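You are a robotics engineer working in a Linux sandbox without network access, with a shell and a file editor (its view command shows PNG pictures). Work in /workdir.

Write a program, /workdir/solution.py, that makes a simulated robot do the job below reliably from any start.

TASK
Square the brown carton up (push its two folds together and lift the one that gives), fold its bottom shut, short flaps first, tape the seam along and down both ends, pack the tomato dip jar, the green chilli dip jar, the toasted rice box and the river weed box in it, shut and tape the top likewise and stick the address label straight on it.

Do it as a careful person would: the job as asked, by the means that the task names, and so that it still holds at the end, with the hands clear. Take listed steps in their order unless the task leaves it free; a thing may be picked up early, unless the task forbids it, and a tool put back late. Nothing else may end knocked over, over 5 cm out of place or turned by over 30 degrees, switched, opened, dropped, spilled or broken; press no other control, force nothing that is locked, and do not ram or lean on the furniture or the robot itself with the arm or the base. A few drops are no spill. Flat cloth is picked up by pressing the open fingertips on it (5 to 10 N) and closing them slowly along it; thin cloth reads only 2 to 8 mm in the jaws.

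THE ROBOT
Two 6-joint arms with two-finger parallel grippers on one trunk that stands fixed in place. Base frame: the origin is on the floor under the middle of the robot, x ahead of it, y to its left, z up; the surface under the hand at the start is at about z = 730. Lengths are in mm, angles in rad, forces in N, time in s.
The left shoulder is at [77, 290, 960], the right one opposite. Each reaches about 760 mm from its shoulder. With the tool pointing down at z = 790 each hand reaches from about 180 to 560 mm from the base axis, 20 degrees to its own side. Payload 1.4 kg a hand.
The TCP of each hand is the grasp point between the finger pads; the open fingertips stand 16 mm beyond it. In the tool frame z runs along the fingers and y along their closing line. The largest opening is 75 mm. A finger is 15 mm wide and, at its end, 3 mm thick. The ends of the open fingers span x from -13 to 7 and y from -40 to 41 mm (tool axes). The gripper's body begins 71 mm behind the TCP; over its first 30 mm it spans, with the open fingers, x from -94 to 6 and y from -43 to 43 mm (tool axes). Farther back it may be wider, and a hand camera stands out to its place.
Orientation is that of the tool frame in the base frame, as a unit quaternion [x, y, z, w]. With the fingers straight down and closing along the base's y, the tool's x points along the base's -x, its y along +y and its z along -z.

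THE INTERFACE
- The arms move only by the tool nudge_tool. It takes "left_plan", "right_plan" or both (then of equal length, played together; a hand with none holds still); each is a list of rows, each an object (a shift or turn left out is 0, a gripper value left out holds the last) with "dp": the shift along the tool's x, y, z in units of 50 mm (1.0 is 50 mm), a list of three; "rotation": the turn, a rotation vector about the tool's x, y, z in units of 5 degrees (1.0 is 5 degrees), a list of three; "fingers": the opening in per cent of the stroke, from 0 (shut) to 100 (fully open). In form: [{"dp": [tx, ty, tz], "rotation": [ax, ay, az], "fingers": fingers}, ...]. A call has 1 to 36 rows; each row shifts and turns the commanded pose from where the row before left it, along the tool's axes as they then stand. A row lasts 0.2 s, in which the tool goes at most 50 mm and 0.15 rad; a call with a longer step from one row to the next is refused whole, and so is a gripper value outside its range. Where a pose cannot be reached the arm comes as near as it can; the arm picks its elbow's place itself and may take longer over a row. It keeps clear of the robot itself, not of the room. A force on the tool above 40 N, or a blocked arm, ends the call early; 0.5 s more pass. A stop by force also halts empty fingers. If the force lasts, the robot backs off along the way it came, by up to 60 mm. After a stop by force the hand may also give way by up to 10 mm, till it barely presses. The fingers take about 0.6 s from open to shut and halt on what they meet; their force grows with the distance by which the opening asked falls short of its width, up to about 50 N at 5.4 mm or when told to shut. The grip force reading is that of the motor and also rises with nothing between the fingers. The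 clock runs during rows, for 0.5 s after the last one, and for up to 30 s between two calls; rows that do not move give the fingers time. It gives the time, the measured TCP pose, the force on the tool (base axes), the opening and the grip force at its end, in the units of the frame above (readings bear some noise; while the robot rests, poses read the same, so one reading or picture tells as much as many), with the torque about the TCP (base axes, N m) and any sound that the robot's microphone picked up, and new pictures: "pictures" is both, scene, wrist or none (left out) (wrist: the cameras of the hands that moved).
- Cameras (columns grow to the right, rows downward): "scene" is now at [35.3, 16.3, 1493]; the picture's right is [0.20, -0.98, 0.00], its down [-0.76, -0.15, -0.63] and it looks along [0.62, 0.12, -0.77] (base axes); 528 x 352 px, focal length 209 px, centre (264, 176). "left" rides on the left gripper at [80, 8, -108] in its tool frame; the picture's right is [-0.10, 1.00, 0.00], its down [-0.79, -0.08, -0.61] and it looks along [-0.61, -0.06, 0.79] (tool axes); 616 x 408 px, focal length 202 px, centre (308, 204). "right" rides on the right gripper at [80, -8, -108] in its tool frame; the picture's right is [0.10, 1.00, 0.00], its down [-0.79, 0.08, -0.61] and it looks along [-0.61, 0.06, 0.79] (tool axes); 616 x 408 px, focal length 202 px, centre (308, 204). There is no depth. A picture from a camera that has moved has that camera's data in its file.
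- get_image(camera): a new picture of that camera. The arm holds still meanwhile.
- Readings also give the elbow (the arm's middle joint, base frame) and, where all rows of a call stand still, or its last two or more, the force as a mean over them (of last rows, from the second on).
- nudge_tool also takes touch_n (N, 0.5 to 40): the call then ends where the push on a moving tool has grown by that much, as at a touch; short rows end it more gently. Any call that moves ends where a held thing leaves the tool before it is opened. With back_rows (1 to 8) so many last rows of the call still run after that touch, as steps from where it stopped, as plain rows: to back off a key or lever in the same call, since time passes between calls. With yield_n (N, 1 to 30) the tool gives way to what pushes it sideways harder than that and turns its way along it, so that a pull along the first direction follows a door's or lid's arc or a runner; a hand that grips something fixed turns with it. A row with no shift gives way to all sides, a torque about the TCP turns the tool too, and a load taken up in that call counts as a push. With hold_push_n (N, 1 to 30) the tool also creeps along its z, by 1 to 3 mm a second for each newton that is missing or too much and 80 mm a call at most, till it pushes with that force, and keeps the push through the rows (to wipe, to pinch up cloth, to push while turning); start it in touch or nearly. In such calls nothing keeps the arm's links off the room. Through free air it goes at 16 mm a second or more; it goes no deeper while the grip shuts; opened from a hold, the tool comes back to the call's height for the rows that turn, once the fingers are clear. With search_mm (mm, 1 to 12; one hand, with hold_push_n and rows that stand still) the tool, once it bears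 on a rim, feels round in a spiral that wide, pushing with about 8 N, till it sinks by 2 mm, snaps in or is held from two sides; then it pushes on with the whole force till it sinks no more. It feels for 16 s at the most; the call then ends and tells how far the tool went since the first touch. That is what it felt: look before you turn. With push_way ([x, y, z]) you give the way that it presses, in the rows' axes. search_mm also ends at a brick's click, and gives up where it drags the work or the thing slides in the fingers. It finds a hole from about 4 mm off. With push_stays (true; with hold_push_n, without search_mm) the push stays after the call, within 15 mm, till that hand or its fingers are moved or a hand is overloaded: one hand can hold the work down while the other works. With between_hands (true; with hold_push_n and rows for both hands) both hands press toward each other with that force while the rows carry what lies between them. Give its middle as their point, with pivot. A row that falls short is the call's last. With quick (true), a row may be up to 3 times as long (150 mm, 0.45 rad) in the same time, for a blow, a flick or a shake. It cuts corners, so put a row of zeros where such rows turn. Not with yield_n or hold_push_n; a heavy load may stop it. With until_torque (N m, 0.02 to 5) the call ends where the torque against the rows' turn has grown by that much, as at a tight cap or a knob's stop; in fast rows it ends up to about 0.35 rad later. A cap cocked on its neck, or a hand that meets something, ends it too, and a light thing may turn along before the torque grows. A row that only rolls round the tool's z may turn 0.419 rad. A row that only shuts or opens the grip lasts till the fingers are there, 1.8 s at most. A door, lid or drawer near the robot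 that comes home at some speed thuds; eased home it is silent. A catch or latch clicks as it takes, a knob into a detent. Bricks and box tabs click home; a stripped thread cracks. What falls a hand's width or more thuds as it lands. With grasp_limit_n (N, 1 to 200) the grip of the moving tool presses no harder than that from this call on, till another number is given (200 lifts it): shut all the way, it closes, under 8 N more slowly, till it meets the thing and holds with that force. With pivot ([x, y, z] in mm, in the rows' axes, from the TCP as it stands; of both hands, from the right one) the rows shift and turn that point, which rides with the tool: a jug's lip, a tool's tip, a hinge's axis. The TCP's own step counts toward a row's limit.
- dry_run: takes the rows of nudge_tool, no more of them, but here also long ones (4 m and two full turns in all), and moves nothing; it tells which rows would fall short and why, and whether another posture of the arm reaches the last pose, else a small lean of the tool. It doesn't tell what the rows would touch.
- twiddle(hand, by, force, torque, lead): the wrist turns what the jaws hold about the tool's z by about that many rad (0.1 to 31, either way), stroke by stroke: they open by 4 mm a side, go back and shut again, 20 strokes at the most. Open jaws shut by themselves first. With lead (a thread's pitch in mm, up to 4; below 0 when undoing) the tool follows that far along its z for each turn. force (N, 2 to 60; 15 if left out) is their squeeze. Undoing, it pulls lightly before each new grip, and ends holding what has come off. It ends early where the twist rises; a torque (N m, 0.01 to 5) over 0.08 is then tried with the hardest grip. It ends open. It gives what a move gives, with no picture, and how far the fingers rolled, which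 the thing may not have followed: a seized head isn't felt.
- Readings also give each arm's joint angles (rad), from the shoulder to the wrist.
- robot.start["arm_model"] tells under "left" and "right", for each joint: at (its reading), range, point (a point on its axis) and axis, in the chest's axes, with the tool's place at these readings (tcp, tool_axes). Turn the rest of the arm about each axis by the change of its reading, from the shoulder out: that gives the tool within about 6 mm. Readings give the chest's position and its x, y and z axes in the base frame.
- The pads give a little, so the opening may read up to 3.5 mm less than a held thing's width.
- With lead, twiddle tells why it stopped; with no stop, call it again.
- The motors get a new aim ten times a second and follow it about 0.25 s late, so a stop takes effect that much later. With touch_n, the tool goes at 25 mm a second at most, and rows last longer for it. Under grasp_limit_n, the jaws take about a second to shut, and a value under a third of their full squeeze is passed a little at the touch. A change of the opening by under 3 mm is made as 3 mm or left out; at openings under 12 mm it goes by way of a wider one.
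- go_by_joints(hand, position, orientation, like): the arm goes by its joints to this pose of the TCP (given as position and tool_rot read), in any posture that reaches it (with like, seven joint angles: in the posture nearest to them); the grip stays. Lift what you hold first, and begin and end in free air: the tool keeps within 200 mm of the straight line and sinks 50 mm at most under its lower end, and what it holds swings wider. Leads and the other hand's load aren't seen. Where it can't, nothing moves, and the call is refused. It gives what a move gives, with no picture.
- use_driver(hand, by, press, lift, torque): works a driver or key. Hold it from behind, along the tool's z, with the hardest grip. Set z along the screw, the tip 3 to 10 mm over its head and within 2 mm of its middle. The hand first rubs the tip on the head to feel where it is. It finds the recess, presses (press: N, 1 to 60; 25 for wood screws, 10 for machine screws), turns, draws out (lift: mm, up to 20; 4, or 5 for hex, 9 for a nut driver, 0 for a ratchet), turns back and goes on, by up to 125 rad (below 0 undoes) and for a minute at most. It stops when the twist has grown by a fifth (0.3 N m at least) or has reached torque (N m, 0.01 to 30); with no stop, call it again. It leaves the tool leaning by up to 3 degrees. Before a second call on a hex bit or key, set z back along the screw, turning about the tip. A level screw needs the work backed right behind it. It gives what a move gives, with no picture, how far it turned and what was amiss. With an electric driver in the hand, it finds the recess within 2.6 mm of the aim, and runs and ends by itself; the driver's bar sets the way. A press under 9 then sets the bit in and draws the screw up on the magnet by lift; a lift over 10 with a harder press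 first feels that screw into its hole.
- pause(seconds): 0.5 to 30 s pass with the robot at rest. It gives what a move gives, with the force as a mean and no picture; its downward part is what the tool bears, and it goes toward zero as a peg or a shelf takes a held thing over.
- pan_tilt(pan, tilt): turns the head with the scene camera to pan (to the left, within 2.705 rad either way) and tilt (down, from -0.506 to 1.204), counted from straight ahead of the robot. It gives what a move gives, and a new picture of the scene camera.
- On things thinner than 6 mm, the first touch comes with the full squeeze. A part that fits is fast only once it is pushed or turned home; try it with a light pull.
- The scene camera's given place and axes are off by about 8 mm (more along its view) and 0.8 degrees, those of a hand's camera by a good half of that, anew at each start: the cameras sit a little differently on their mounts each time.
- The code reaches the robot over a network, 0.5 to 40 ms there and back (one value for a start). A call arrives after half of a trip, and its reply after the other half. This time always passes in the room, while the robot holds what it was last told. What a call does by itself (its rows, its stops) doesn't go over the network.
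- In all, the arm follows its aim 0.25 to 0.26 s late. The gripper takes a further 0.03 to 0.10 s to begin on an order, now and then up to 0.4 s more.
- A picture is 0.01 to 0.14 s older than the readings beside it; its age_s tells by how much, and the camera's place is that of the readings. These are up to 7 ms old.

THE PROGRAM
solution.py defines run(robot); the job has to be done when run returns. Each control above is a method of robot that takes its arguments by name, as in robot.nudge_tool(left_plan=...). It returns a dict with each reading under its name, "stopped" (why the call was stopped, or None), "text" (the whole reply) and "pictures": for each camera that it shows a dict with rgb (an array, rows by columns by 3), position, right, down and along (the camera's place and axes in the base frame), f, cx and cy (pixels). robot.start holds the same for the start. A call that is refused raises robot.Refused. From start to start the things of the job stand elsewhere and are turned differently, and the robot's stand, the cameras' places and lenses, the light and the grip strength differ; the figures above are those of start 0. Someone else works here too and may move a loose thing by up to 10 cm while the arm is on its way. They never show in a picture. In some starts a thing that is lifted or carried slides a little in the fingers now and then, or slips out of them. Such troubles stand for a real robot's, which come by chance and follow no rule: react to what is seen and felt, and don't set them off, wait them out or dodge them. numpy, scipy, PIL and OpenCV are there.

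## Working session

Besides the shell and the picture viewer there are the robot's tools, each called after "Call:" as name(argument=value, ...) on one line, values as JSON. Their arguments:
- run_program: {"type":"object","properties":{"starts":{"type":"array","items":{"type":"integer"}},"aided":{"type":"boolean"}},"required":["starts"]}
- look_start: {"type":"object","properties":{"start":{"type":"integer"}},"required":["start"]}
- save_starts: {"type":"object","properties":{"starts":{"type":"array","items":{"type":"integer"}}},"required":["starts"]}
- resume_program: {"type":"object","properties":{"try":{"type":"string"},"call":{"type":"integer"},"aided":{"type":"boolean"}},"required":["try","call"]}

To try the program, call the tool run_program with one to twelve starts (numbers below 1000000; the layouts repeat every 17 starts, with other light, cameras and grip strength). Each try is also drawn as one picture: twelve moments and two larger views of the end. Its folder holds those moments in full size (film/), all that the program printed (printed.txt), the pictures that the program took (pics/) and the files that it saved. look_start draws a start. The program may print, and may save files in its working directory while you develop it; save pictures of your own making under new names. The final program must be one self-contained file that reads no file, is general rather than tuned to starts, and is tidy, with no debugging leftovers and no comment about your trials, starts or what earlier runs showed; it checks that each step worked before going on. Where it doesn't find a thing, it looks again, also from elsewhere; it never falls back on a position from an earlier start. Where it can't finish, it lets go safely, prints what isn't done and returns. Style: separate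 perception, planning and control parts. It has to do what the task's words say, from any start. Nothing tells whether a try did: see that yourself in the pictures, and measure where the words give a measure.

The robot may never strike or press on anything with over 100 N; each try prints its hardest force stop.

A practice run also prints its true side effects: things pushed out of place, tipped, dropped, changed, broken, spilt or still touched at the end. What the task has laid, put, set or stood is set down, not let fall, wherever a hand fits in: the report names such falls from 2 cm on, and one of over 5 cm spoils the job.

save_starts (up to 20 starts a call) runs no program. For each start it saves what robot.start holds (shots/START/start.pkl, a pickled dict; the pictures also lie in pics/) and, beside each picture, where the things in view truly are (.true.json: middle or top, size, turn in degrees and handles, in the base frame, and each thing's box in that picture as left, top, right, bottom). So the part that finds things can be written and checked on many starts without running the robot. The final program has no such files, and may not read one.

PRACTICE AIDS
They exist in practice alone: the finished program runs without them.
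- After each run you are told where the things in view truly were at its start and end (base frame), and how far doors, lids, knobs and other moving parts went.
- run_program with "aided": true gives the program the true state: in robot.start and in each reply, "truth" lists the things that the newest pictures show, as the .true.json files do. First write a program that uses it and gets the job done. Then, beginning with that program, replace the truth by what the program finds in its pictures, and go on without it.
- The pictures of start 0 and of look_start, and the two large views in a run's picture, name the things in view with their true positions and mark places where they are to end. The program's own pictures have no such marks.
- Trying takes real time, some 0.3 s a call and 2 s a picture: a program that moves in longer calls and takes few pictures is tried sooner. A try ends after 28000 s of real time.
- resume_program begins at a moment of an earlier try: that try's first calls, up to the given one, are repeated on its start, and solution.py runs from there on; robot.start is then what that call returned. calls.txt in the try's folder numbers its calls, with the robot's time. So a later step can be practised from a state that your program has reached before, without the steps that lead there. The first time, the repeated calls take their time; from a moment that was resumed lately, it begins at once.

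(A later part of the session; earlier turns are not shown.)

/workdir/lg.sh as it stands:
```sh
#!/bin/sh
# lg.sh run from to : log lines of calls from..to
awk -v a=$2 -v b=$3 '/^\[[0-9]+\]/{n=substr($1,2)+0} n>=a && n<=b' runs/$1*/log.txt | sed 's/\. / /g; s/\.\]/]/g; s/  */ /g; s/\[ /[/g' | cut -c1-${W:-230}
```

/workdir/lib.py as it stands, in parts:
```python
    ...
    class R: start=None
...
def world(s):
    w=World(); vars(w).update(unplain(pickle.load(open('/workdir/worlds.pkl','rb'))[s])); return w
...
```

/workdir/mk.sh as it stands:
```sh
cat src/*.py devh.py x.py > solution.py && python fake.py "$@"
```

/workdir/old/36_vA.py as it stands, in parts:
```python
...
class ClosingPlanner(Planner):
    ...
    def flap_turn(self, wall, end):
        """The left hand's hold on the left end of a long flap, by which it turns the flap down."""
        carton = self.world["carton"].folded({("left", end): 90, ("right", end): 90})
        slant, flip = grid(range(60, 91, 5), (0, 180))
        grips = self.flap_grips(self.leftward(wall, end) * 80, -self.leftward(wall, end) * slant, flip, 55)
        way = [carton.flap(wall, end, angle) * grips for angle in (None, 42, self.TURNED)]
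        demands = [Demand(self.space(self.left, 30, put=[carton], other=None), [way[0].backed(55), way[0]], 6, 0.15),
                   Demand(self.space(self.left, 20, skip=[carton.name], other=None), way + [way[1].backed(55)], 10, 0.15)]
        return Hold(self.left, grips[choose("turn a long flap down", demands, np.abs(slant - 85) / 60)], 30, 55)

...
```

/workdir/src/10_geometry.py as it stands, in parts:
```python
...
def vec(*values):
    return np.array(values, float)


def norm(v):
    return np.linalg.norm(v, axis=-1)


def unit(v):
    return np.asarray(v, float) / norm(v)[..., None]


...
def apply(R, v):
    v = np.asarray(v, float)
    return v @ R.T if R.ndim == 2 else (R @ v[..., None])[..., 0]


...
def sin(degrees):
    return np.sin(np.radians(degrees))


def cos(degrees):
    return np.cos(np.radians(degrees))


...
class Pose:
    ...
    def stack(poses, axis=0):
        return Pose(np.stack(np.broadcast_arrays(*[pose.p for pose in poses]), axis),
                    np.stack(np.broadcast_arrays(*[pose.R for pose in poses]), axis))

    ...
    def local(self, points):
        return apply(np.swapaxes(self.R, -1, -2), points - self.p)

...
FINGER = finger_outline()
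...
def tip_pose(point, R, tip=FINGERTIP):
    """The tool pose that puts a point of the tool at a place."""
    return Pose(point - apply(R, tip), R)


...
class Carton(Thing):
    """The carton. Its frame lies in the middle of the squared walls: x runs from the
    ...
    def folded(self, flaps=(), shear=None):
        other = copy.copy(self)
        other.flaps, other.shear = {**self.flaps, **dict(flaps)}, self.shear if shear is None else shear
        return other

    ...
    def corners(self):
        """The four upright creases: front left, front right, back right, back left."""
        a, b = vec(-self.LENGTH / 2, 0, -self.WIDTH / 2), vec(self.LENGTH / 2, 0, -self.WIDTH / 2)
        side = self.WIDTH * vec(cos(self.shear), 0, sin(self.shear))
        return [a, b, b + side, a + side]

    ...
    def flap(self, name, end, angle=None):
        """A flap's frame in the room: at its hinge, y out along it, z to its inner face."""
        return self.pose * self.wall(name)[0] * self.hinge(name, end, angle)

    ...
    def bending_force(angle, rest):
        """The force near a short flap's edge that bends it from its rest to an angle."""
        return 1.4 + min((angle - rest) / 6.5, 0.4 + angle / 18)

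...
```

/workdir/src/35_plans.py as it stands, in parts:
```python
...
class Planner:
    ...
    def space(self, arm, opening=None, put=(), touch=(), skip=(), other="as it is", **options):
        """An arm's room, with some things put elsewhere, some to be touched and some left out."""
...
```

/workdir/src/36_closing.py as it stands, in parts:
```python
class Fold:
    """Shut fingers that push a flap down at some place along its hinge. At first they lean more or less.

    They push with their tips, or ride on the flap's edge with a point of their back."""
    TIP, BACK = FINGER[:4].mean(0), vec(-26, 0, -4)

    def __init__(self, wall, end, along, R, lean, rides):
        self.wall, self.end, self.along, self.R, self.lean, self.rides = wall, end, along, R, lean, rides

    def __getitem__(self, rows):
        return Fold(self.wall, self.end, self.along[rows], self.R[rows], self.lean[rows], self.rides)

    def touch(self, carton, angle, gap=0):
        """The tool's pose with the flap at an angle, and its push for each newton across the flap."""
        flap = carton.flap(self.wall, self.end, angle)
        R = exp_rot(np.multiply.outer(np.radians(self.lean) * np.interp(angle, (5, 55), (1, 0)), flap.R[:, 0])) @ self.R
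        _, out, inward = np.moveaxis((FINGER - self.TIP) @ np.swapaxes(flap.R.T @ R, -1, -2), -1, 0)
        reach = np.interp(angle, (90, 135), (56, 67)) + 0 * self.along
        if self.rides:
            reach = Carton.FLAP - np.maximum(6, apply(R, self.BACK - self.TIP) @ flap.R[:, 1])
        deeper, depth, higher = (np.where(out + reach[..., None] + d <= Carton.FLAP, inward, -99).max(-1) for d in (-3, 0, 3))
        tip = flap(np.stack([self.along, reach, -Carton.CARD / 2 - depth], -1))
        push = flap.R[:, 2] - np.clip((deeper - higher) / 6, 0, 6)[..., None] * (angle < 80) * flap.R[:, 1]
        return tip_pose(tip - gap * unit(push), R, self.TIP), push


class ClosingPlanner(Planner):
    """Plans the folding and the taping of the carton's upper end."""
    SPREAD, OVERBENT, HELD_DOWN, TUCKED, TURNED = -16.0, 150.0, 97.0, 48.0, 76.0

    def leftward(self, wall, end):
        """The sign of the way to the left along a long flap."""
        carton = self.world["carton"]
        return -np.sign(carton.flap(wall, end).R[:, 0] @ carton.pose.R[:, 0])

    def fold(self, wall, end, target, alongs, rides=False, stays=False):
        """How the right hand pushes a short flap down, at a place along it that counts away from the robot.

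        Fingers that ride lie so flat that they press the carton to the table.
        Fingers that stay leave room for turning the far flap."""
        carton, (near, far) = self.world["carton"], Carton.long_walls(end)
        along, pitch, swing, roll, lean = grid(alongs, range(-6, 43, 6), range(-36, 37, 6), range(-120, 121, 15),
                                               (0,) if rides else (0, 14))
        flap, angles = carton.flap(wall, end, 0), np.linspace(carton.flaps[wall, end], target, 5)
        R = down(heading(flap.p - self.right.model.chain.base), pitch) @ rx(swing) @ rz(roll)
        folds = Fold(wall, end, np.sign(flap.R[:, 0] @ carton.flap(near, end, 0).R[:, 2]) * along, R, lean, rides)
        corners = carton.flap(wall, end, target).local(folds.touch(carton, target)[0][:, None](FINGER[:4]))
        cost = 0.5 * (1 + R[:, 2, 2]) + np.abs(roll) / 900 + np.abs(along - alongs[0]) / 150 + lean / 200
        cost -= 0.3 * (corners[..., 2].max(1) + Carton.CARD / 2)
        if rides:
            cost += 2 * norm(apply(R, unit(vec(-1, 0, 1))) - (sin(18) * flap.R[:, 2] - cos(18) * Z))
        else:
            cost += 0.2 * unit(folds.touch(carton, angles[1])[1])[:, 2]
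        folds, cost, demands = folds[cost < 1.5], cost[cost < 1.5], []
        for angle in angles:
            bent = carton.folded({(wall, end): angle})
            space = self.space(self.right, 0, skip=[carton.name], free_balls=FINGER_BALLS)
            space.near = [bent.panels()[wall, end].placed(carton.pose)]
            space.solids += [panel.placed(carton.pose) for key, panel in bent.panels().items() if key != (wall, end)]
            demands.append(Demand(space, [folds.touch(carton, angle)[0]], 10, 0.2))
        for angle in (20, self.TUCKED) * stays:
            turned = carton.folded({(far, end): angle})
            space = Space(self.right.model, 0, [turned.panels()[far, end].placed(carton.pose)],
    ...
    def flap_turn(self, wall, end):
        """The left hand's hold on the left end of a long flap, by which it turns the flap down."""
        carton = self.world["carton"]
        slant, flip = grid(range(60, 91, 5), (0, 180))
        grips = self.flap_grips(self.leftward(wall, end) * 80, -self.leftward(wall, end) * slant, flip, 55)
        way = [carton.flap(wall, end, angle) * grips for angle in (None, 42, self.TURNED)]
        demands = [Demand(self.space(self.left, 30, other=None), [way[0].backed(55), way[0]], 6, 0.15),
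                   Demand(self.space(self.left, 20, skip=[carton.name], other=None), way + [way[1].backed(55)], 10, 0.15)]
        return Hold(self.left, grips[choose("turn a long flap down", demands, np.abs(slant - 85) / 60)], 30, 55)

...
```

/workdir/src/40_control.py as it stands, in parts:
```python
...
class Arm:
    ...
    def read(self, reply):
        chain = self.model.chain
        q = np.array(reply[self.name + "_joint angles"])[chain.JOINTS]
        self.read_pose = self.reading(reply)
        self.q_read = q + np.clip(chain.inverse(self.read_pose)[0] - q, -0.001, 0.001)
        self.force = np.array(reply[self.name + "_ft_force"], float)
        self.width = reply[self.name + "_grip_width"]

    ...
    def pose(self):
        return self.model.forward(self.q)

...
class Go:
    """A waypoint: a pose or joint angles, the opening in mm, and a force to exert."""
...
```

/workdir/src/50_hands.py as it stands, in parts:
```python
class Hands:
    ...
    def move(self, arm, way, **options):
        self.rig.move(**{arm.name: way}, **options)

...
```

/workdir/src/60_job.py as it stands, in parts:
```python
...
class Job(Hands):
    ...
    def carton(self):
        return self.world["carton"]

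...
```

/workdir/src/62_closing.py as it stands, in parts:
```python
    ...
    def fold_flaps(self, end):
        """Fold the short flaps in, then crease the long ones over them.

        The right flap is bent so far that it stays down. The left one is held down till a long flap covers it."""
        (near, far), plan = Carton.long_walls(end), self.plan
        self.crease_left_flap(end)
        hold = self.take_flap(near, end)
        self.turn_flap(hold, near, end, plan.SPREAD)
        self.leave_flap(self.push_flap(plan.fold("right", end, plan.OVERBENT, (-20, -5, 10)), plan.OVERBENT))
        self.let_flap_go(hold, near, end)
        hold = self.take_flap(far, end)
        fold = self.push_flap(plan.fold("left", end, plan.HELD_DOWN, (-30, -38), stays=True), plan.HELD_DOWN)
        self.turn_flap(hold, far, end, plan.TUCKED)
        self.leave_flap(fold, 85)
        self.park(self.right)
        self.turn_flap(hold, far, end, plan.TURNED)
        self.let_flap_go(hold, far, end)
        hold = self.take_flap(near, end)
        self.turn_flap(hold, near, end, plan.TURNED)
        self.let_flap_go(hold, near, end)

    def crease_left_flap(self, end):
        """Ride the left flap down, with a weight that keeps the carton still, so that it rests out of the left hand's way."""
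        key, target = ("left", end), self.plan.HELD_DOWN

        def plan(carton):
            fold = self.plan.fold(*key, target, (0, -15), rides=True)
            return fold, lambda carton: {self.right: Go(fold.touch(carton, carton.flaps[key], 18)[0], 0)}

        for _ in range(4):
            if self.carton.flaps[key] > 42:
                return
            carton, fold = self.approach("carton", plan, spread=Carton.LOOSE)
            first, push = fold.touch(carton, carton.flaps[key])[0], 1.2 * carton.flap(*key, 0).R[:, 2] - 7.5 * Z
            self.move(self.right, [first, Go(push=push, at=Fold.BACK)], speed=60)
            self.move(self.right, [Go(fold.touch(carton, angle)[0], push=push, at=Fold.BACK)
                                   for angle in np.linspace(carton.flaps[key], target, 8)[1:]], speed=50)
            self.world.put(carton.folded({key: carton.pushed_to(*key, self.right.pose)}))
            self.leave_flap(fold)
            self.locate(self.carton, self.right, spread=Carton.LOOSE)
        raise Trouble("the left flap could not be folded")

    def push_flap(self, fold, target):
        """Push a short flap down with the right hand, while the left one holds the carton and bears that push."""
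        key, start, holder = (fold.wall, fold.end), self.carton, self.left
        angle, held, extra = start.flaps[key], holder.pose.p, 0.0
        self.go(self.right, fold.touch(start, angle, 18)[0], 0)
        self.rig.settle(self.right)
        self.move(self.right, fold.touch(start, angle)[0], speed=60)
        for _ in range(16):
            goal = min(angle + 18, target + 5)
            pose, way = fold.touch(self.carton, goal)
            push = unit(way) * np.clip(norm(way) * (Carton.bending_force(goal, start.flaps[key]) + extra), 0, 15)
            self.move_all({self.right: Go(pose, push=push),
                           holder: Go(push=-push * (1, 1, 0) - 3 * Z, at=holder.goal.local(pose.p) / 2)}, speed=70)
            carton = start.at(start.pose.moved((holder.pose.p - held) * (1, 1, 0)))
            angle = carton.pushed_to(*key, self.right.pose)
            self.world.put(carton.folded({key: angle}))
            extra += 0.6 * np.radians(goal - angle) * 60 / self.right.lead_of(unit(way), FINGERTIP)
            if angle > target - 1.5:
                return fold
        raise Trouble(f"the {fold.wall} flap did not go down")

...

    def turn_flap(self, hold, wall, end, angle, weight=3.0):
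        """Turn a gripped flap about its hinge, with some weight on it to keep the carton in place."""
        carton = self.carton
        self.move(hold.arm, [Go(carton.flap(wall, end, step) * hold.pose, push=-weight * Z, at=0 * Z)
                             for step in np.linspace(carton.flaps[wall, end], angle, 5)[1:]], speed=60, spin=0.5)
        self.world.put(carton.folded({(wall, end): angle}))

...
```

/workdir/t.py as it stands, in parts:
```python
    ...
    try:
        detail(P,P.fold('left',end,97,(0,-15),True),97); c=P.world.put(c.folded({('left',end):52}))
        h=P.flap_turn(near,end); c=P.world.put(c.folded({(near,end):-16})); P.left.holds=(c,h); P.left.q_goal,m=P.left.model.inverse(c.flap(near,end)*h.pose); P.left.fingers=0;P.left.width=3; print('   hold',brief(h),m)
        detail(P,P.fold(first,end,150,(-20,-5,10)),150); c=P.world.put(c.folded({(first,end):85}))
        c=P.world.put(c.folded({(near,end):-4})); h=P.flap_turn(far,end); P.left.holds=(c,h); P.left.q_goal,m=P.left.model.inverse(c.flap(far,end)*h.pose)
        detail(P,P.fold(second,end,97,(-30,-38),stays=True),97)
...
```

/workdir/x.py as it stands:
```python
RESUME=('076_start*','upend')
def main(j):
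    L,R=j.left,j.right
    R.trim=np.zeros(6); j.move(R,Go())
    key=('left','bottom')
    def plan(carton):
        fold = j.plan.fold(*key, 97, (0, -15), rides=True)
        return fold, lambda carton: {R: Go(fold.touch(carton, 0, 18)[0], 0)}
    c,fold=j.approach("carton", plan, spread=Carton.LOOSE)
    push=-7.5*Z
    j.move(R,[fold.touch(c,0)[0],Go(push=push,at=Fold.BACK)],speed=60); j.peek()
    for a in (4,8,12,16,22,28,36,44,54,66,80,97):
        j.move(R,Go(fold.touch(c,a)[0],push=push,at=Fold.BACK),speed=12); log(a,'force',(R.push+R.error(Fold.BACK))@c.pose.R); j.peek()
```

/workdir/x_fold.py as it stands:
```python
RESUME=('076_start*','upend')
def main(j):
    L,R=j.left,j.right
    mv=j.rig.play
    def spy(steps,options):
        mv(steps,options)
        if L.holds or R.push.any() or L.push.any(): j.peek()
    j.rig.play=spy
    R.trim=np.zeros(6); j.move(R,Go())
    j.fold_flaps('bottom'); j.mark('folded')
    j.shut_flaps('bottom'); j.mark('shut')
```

```bash
cd /workdir
python - <<'E'
s=open('src/36_closing.py').read()
s=s.replace("vec(-26, 0, -4)","vec(-30, 0, -8)")
s=s.replace("(0,) if rides else (0, 14))","(-14, 0, 14) if rides else (0,))")
s=s.replace("+ lean / 200","+ np.abs(lean) / 200")
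s=s.replace('''        if rides:
            cost += 2 * norm(apply(R, unit(vec(-1, 0, 1))) - (sin(18) * flap.R[:, 2] - cos(18) * Z))
        else:
            cost += 0.2 * unit(folds.touch(carton, angles[1])[1])[:, 2]
        folds, cost, demands = folds[cost < 1.5], cost[cost < 1.5], []
''','''        for angle, slant in ((0, 20), (55, 6)) * rides:
            back = apply(folds.touch(carton, angle)[0].R, unit(vec(-1, 0, 1)))
            cost += norm(back - (sin(slant) * flap.R[:, 2] - cos(slant) * Z))
        folds, cost, demands = folds[cost < 2], cost[cost < 2], []
''')
s=s.replace('''        cost -= 0.3 * (corners[..., 2].max(1) + Carton.CARD / 2)
''','''        cost -= 0.3 * (target > 90) * (corners[..., 2].max(1) + Carton.CARD / 2)
''')
s=s.replace("SPREAD, OVERBENT, HELD_DOWN, TUCKED, TURNED = -16.0, 150.0","CREASED, OVERBENT, HELD_DOWN, TUCKED, TURNED = 68.0, 150.0")
s=s.replace("* 80, -self.leftward(wall, end) * slant, flip, 55)","* 83, -self.leftward(wall, end) * slant, flip, 58)")
s=s.replace('''        carton = self.world["carton"]
        slant''','''        carton = self.world["carton"].folded({("left", end): 60})
        slant''').replace('self.space(self.left, 30, other=None)','self.space(self.left, 30, put=[carton], other=None)')
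open('src/36_closing.py','w').write(s)

s=open('src/62_closing.py').read()
s=s.replace('''        self.turn_flap(hold, near, end, plan.SPREAD)
''','').replace("(-20, -5, 10))","(-20, -5, 10), rides=True)")
s=s.replace('("left", end), self.plan.HELD_DOWN','("left", end), self.plan.CREASED').replace("> 42:","> 25:")
s=s.replace("1.2 * carton.flap(*key, 0).R[:, 2] - 7.5 * Z","0.4 * carton.flap(*key, 0).R[:, 2] - 7 * Z").replace("[1:]], speed=50)","[1:]], speed=12)")
s=s.replace('''            push = unit(way) * np.clip(norm(way) * (Carton.bending_force(goal, start.flaps[key]) + extra), 0, 15)
''','''            push = unit(way) * np.clip(norm(way) * (Carton.bending_force(goal, start.flaps[key]) + extra), 0, 15)
            if fold.rides and goal < 60:
                push = (0.8 + extra) * start.flap(*key, 0).R[:, 2] - 6.5 * Z
''').replace("/ 2)}, speed=70)","/ 2)}, speed=20)")
s=s.replace("self.move(self.right, fold.touch(start, angle)[0], speed=60)","self.move(self.right, [fold.touch(start, angle)[0], Go(push=-6.5 * fold.rides * Z)], speed=50)")
s=s.replace("weight=3.0","weight=4.5").replace("speed=60, spin=0.5)","speed=40, spin=0.22)")
open('src/62_closing.py','w').write(s)
s=open('t.py').read()
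s=s.replace("P.fold('left',end,97,(0,-15),True),97)","P.fold('left',end,68,(0,-15),True),68)").replace("('left',end):52","('left',end):35").replace("(near,end):-16","(near,end):0").replace("(-20,-5,10))","(-20,-5,10),True)").replace("(near,end):-4","(near,end):0")
open('t.py','w').write(s)
E
cp x_fold.py x.py; python t.py | grep -v hold; ./mk.sh 5
```

```text
5 [ 490. -160.  730.] -52.0
   left 68 al 0.0 ln 0.0 z [-0.3  0.9  0.1] x [-0.9 -0.3  0.1]
       0: m0.23 lb#6 30 L388 v0.90 | 17: m0.21 lb#6 31 L408 v0.94 | 34: m0.21 fb#30 30 L427 v0.85 | 51: m0.24 fb#30 18 L442 v0.89 | 68: m0.27 fb#30 11 L447 v0.93
   right 150 al 5.0 ln 14.0 z [0.1 1.  0.1] x [ 1.  -0.  -0.3]
       0: m0.24 rb#2 30 L116 v0.90 | 38: m0.21 rb#2 33 L89 v0.79 | 75: m0.27 fb#41 34 L70 v0.97 | 112: m0.42 lb#32 15 L51 v0.92 | 150: m0.39 bb#30 20 L60 v0.50
   left 97 al -30.0 ln 0.0 z [-0.3  0.9  0.2] x [ 0.1  0.3 -0.9]
       35: m0.31 fb#18 26 L31 v0.57 | 50: m0.33 fb#18 22 L39 v0.77 | 66: m0.36 fb#25 20 L42 v0.91 | 82: m0.41 fb#25 13 L43 v0.99 | 97: m0.47 fb#40 10 L41 v0.99
   left 68 al 0.0 ln 0.0 z [-0.5 -0.9 -0.1] x [-0.9  0.5 -0.1]
       0: m0.31 lt#6 29 L414 v0.97 | 17: m0.26 bt#30 30 L437 v0.97 | 34: m0.23 bt#30 25 L456 v0.97 | 51: m0.23 bt#30 19 L467 v0.95 | 68: m0.24 bt#30 18 L476 v0.93
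   right 150 al 20.0 ln 14.0 z [ 0.1 -1.   0.1] x [0.9 0.1 0.3]
       0: m0.32 rt#6 31 L108 v0.90 | 38: m0.35 rt#6 33 L79 v0.80 | 75: m0.38 bt#41 33 L58 v0.97 | 112: m0.43 lt#32 11 L38 v0.92 | 150: m0.41 ft#49 11 L49 v0.50
   left 97 al -38.0 ln 0.0 z [-0.3 -0.9 -0.2] x [ 0.1 -0.3  0.9]
       35: m0.59 bt#18 21 L32 v0.57 | 50: m0.60 bt#18 19 L38 v0.77 | 66: m0.63 bt#25 19 L43 v0.91 | 82: m0.67 bt#25 13 L48 v0.99 | 97: m0.71 bt#40 10 L46 v0.99
5 3s ok calls 290
```

```bash
cd /workdir && python - <<'E'
s=open('src/36_closing.py').read()
s=s.replace('''        return tip_pose(tip - gap * unit(push), R, self.TIP), push
''','''        return tip_pose(tip - gap * unit(push), R, self.TIP), push

    def tip_gap(self, carton, angle):
        """How far the fingertips are from the flap's face."""
        corners = self.touch(carton, angle)[0][..., None, :] (FINGER[:4])
        return -carton.flap(self.wall, self.end, angle).local(corners)[..., 2].max(-1) - Carton.CARD / 2
'''.replace("self.touch(carton, angle)[0][..., None, :] (FINGER[:4])","np.stack([self.touch(carton, angle)[0](corner) for corner in FINGER[:4]], -2)"))
s=s.replace('''        corners = carton.flap(wall, end, target).local(folds.touch(carton, target)[0][:, None](FINGER[:4]))
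''','').replace('''        cost -= 0.3 * (target > 90) * (corners[..., 2].max(1) + Carton.CARD / 2)
''','''        cost += 0.3 * (target > 90) * folds.tip_gap(carton, target)
''').replace('''        corners = np.stack([self.touch(carton, angle)[0](corner) for corner in FINGER[:4]], -2)
''','''        pose = self.touch(carton, angle)[0]
        corners = np.stack([pose(corner) for corner in FINGER[:4]], -2)
''')
open('src/36_closing.py','w').write(s)
s=open('src/62_closing.py').read()
s=s.replace('''            self.move(self.right, [Go(fold.touch(carton, angle)[0], push=push, at=Fold.BACK)
                                   for angle in np.linspace(carton.flaps[key], target, 8)[1:]], speed=12)''','''            last = 3 + max(angle for angle in range(45, 72) if angle == 45 or fold.tip_gap(carton, angle) > 0.1)
            self.move(self.right, [Go(fold.touch(carton, angle)[0], push=push, at=Fold.BACK)
                                   for angle in np.linspace(carton.flaps[key], last, 7)[1:]], speed=12)''').replace("> 25:","> 18:")
open('src/62_closing.py','w').write(s)
E
./mk.sh 5
```

```text
5 2s ok calls 288
```

Call:
resume_program(try="076_start5", call=191, aided=true)

```text
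start 5: the program ran to its end; ended at 270 s after 63 calls; force stops 0; side effects: carton right bottom is still touched; carton front bottom is still touched; picture: runs/085_start5/film.png
truly, at the start (base frame, mm): brown carton middle [442.0, -131.0, 732.0], turned -83.0 degrees; tomato dip jar middle [474.0, 133.0, 763.0], turned -75.0 degrees; brown carton inside top [400.0, -136.0, 808.0], turned -83.0 degrees; green chilli dip jar middle [381.0, 132.0, 763.0], turned -157.0 degrees; toasted rice box middle [627.0, 25.0, 750.0], turned 73.0 degrees; river weed box middle [582.0, 121.0, 747.0], turned -123.0 degrees; address label middle [736.0, 132.0, 805.0], turned -97.0 degrees; brown carton left bottom flap middle [356.0, -112.0, 738.0], turned to 0.0 degrees (shut 90.0, open 0.0); brown carton front bottom flap middle [356.0, -142.0, 732.0], turned to 0.0 degrees (shut 90.0, open 0.0); brown carton left wall middle [438.0, -101.0, 738.0], turned to 2.0 degrees (shut 90.0, open 0.0); brown carton back bottom flap middle [376.0, -291.0, 741.0], turned to 0.0 degrees (shut 90.0, open 0.0); black die middle [516.0, 440.0, 742.0], turned -90.0 degrees; brass die middle [516.0, 360.0, 742.0], turned -90.0 degrees; brown carton back wall middle [461.0, -280.0, 741.0], turned to 178.0 degrees (shut 90.0, open 0.0); brown carton left top flap middle [520.0, -91.0, 738.0], turned to 0.0 degrees (shut 90.0, open 0.0); brown carton front top flap middle [528.0, -120.0, 732.0], turned to 0.0 degrees (shut 90.0, open 0.0)
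truly, at the end (base frame, mm): brown carton middle [447.0, -224.0, 854.0], turned -51.0 degrees; tomato dip jar middle [464.0, 170.0, 763.0], turned -75.0 degrees; brown carton inside top [508.0, -176.0, 896.0], turned -51.0 degrees; toasted rice box middle [627.0, 25.0, 750.0], turned 73.0 degrees; river weed box middle [582.0, 121.0, 747.0], turned -123.0 degrees; address label middle [736.0, 132.0, 805.0], turned -97.0 degrees; brown carton right bottom flap middle [549.0, -232.0, 917.0], turned to 60.1 degrees (shut 90.0, open 0.0); brown carton right wall middle [571.0, -256.0, 854.0], turned to 93.7 degrees (shut 90.0, open 0.0); brown carton left bottom flap middle [448.0, -101.0, 933.0], turned to 24.1 degrees (shut 90.0, open 0.0); brown carton front bottom flap middle [447.0, -225.0, 940.0], turned to -1.8 degrees (shut 90.0, open 0.0); brown carton back bottom flap middle [565.0, -118.0, 940.0], turned to -7.9 degrees (shut 90.0, open 0.0); brown carton left wall middle [438.0, -89.0, 854.0], turned to 93.7 degrees (shut 90.0, open 0.0); brown carton back wall middle [561.0, -121.0, 854.0], turned to 86.3 degrees (shut 90.0, open 0.0); brown carton right top flap middle [571.0, -256.0, 771.0], turned to 0.0 degrees (shut 90.0, open 0.0); brown carton front top flap middle [448.0, -224.0, 768.0], turned to 0.9 degrees (shut 90.0, open 0.0); brown carton back top flap middle [561.0, -121.0, 768.0], turned to 0.5 degrees (shut 90.0, open 0.0)
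truly, parts that move: brown carton left bottom flap turns from 90 (shut) to 0 (open) degrees: 0 at the start, 0 to 52 on the way, 24.1 at the end; brown carton front bottom flap turns from 90 (shut) to 0 (open) degrees: 0 at the start, -2 to 0 on the way, -1.8 at the end; brown carton left wall turns from 90 (shut) to 0 (open) degrees: 2 at the start, 2 to 93.8 on the way, 93.7 at the end; brown carton back bottom flap turns from 90 (shut) to 0 (open) degrees: 0 at the start, -7.9 to 0 on the way, -7.9 at the end; brown carton back wall turns from 90 (shut) to 0 (open) degrees: 178 at the start, 86.2 to 178 on the way, 86.3 at the end; brown carton left top flap turns from 90 (shut) to 0 (open) degrees: 0 at the start, 0 to 0 on the way, 0 at the end; brown carton front top flap turns from 90 (shut) to 0 (open) degrees: 0 at the start, -0.2 to 0.9 on the way, 0.9 at the end; brown carton right bottom flap turns from 90 (shut) to 0 (open) degrees: -0 at the start, -0 to 60.1 on the way, 60.1 at the end
[254] !! Trouble('the right flap did not go down') fold_flaps:2340 push_flap:2396
calls 254
```

```bash
cd /workdir && cat > lp.sh <<'E'
#!/bin/bash
# compact log: lp.sh RUN from to
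W=230 ./lg.sh $1 $2 $3 | grep -v '^ \|Trace\|^$' | sed 's/TRUE carton/T/g; s/ w0.0//; s/Y\[-\?0 -\?0 -\?100\] //g; s/ F\[[^]]*\]//g' | awk '/^\[[0-9]*\] T /{sub(/^\[[0-9]*\]/,""); printf " |%s",$0; next}{printf "\n%s",$0}'; echo
E
chmod +x lp.sh; ./lp.sh 085 199 400
```

```text
[199] R [439 -101 925] lag[4 1 6] p[0 -0 -7] | T [495 -159 854] yaw -51 sh 85 Bb=-8 Lb=52
[201] R [418 -62 982] lag[-0 0 4]
[203] find ['right'] carton [498 -166 853] yaw -52 Y[-1 0 -100] sh 86 Fb=-3 Bb=-9 Lb=24 | moved [6 -5 -0] | T [502 -166 854] yaw -51 sh 86 Bb=-8 Lb=24
[203] plan flap_turn 0.0s Hold(left <[83 58 0] x[9 -100 0] z[-100 -9 0]> 30)
[204] R [129 -566 989] lag[2 1 -4]
[205] L [361 -120 966] lag[0 0 -1] w29.6
[207] find ['left'] carton [496 -165 853] yaw -51 sh 85 Bb=-9 Bt=-3 Lb=25 | moved [-2 1 0] | T [502 -166 854] yaw -51 sh 86 Bb=-8 Lb=24
[208] L [361 -117 963] lag[-1 -1 0] w29.6
[209] L [359 -118 963] lag[1 -0 0] w29.6
[210] L [391 -162 961] lag[2 1 -3] w29.6
[211] L [391 -162 962] lag[2 1 -3] w2.6
[211] plan fold 0.3s Fold(right 20.0 z[12 -20 -97] x[32 -92 23])
[212] R [575 -307 981] lag[2 -0 0] | T [507 -176 854] yaw -51 Y[1 0 -100] sh 86 Bb=-8 Lb=24
[215] R [577 -307 980] lag[0 0 2] | T [507 -176 854] yaw -51 Y[1 0 -100] sh 86 Bb=-8 Lb=24
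[217] R [578 -307 982] lag[-1 0 -1] | T [507 -176 854] yaw -51 Y[1 0 -100] sh 86 Bb=-8 Lb=24
[219] R [578 -307 980] lag[-1 0 2] | T [507 -176 854] yaw -51 Y[1 0 -100] sh 86 Bb=-8 Lb=24
[221] R [576 -304 968] lag[-2 2 -3] p[-0 -0 -6] | T [507 -176 854] yaw -52 sh 86 Bb=-8 Lb=24
[223] L [391 -164 966] lag[3 3 -7] p[0 -1 -3] w2.6 R [563 -285 962] lag[-3 5 -2] p[-0 1 -6] | T [508 -176 854] yaw -52 sh 86 Rb=18 Bb=-8 Lb=24
[225] L [392 -164 965] lag[2 2 -7] p[1 -1 -3] w2.6 R [543 -258 938] lag[7 -10 14] p[-1 1 -6] | T [508 -176 854] yaw -52 sh 86 Rb=47 Bb=-8 Lb=24
[227] L [391 -164 965] lag[3 3 -7] p[1 -2 -3] w2.6 R [539 -248 925] lag[-5 5 -1] p[-1 2 -4] | T [508 -176 854] yaw -52 sh 94 Rb=55 Bb=-8 Lb=24
[229] L [391 -164 965] lag[2 3 -6] p[1 -1 -3] w2.6 R [543 -246 925] lag[-13 7 -9] p[-1 1 -5] | T [508 -176 854] yaw -52 sh 94 Rb=56 Bb=-8 Lb=24
[231] L [391 -164 964] lag[2 3 -6] p[1 -2 -3] w2.6 R [543 -246 924] lag[-13 9 -9] p[-1 2 -7] | T [508 -176 854] yaw -52 sh 94 Rb=56 Bb=-8 Lb=24
[233] L [391 -164 964] lag[3 3 -6] p[1 -2 -3] w2.6 R [548 -246 922] lag[-18 9 -8] p[-1 2 -9] | T [508 -176 854] yaw -52 sh 94 Rb=57 Bb=-8 Lb=24
[235] L [391 -164 964] lag[3 3 -6] p[1 -2 -3] w2.6 R [550 -247 922] lag[-21 9 -7] p[-1 2 -10] | T [508 -176 854] yaw -51 sh 94 Rb=58 Bb=-8 Lb=24
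[237] L [391 -164 964] lag[3 3 -6] p[2 -3 -3] w2.6 R [551 -247 921] lag[-22 9 -6] p[-2 3 -12] | T [508 -176 854] yaw -51 sh 94 Rb=59 Bb=-8 Lb=24
[239] L [391 -164 964] lag[3 3 -5] p[2 -3 -3] w2.6 R [552 -247 921] lag[-23 9 -6] p[-2 3 -14] | T [508 -176 854] yaw -51 sh 94 Rb=59 Bb=-8 Lb=24
[241] L [391 -164 964] lag[3 3 -6] p[2 -3 -3] w2.6 R [553 -247 922] lag[-23 9 -6] p[-2 3 -14] | T [508 -176 854] yaw -51 sh 94 Rb=59 Bb=-8 Lb=24
[243] L [390 -164 964] lag[3 3 -6] p[2 -4 -3] w2.6 R [552 -247 921] lag[-23 9 -5] p[-2 4 -14] | T [508 -176 854] yaw -51 sh 94 Rb=60 Bb=-8 Lb=24
[245] L [390 -164 964] lag[3 3 -6] p[2 -3 -3] w2.6 R [552 -247 921] lag[-23 9 -6] p[-2 3 -14] | T [508 -176 854] yaw -51 sh 94 Rb=60 Bb=-8 Lb=24
[247] L [390 -164 964] lag[3 3 -6] p[2 -3 -3] w2.6 R [552 -247 921] lag[-23 9 -6] p[-2 3 -14] | T [508 -176 854] yaw -51 sh 94 Rb=60 Bb=-8 Lb=24
[249] L [390 -164 964] lag[3 3 -6] p[2 -3 -3] w2.6 R [552 -247 921] lag[-23 9 -6] p[-2 3 -14] | T [508 -176 854] yaw -51 sh 94 Rb=60 Bb=-8 Lb=24
[251] L [390 -164 964] lag[3 3 -6] p[2 -3 -3] w2.6 R [552 -247 921] lag[-23 8 -5] p[-2 3 -14] | T [507 -176 854] yaw -51 sh 94 Rb=60 Bb=-8 Lb=24
[253] L [390 -165 963] lag[4 3 -5] p[2 -3 -3] w2.6 R [552 -247 921] lag[-23 9 -6] p[-2 3 -14] | T [507 -176 854] yaw -51 sh 94 Rb=60 Bb=-8 Lb=24
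<run_path>.Trouble: the right flap did not go down
[254] !! Trouble('the right flap did not go down') fold_flaps:2340 push_flap:2396
```

```bash
cd /workdir; ls; wc -l src/*.py
```

```text
__pycache__
chk.py
cnt.sh
crop.py
devh.py
fake.py
forces.py
last.sh
lg.sh
lib.py
lp.sh
maps.py
mk.sh
mkworlds.py
mont.py
old
pics
runs
shots
solution.py
src
start0
summ.py
t.py
t2.py
things.pkl
view.py
worlds.pkl
x.py
x_fold.py
   550 src/10_geometry.py
   323 src/20_perception.py
   135 src/25_finding.py
   193 src/30_planning.py
   334 src/35_plans.py
    98 src/36_closing.py
   242 src/40_control.py
    88 src/45_eyes.py
   135 src/50_hands.py
   231 src/60_job.py
   114 src/62_closing.py
  2443 total
```

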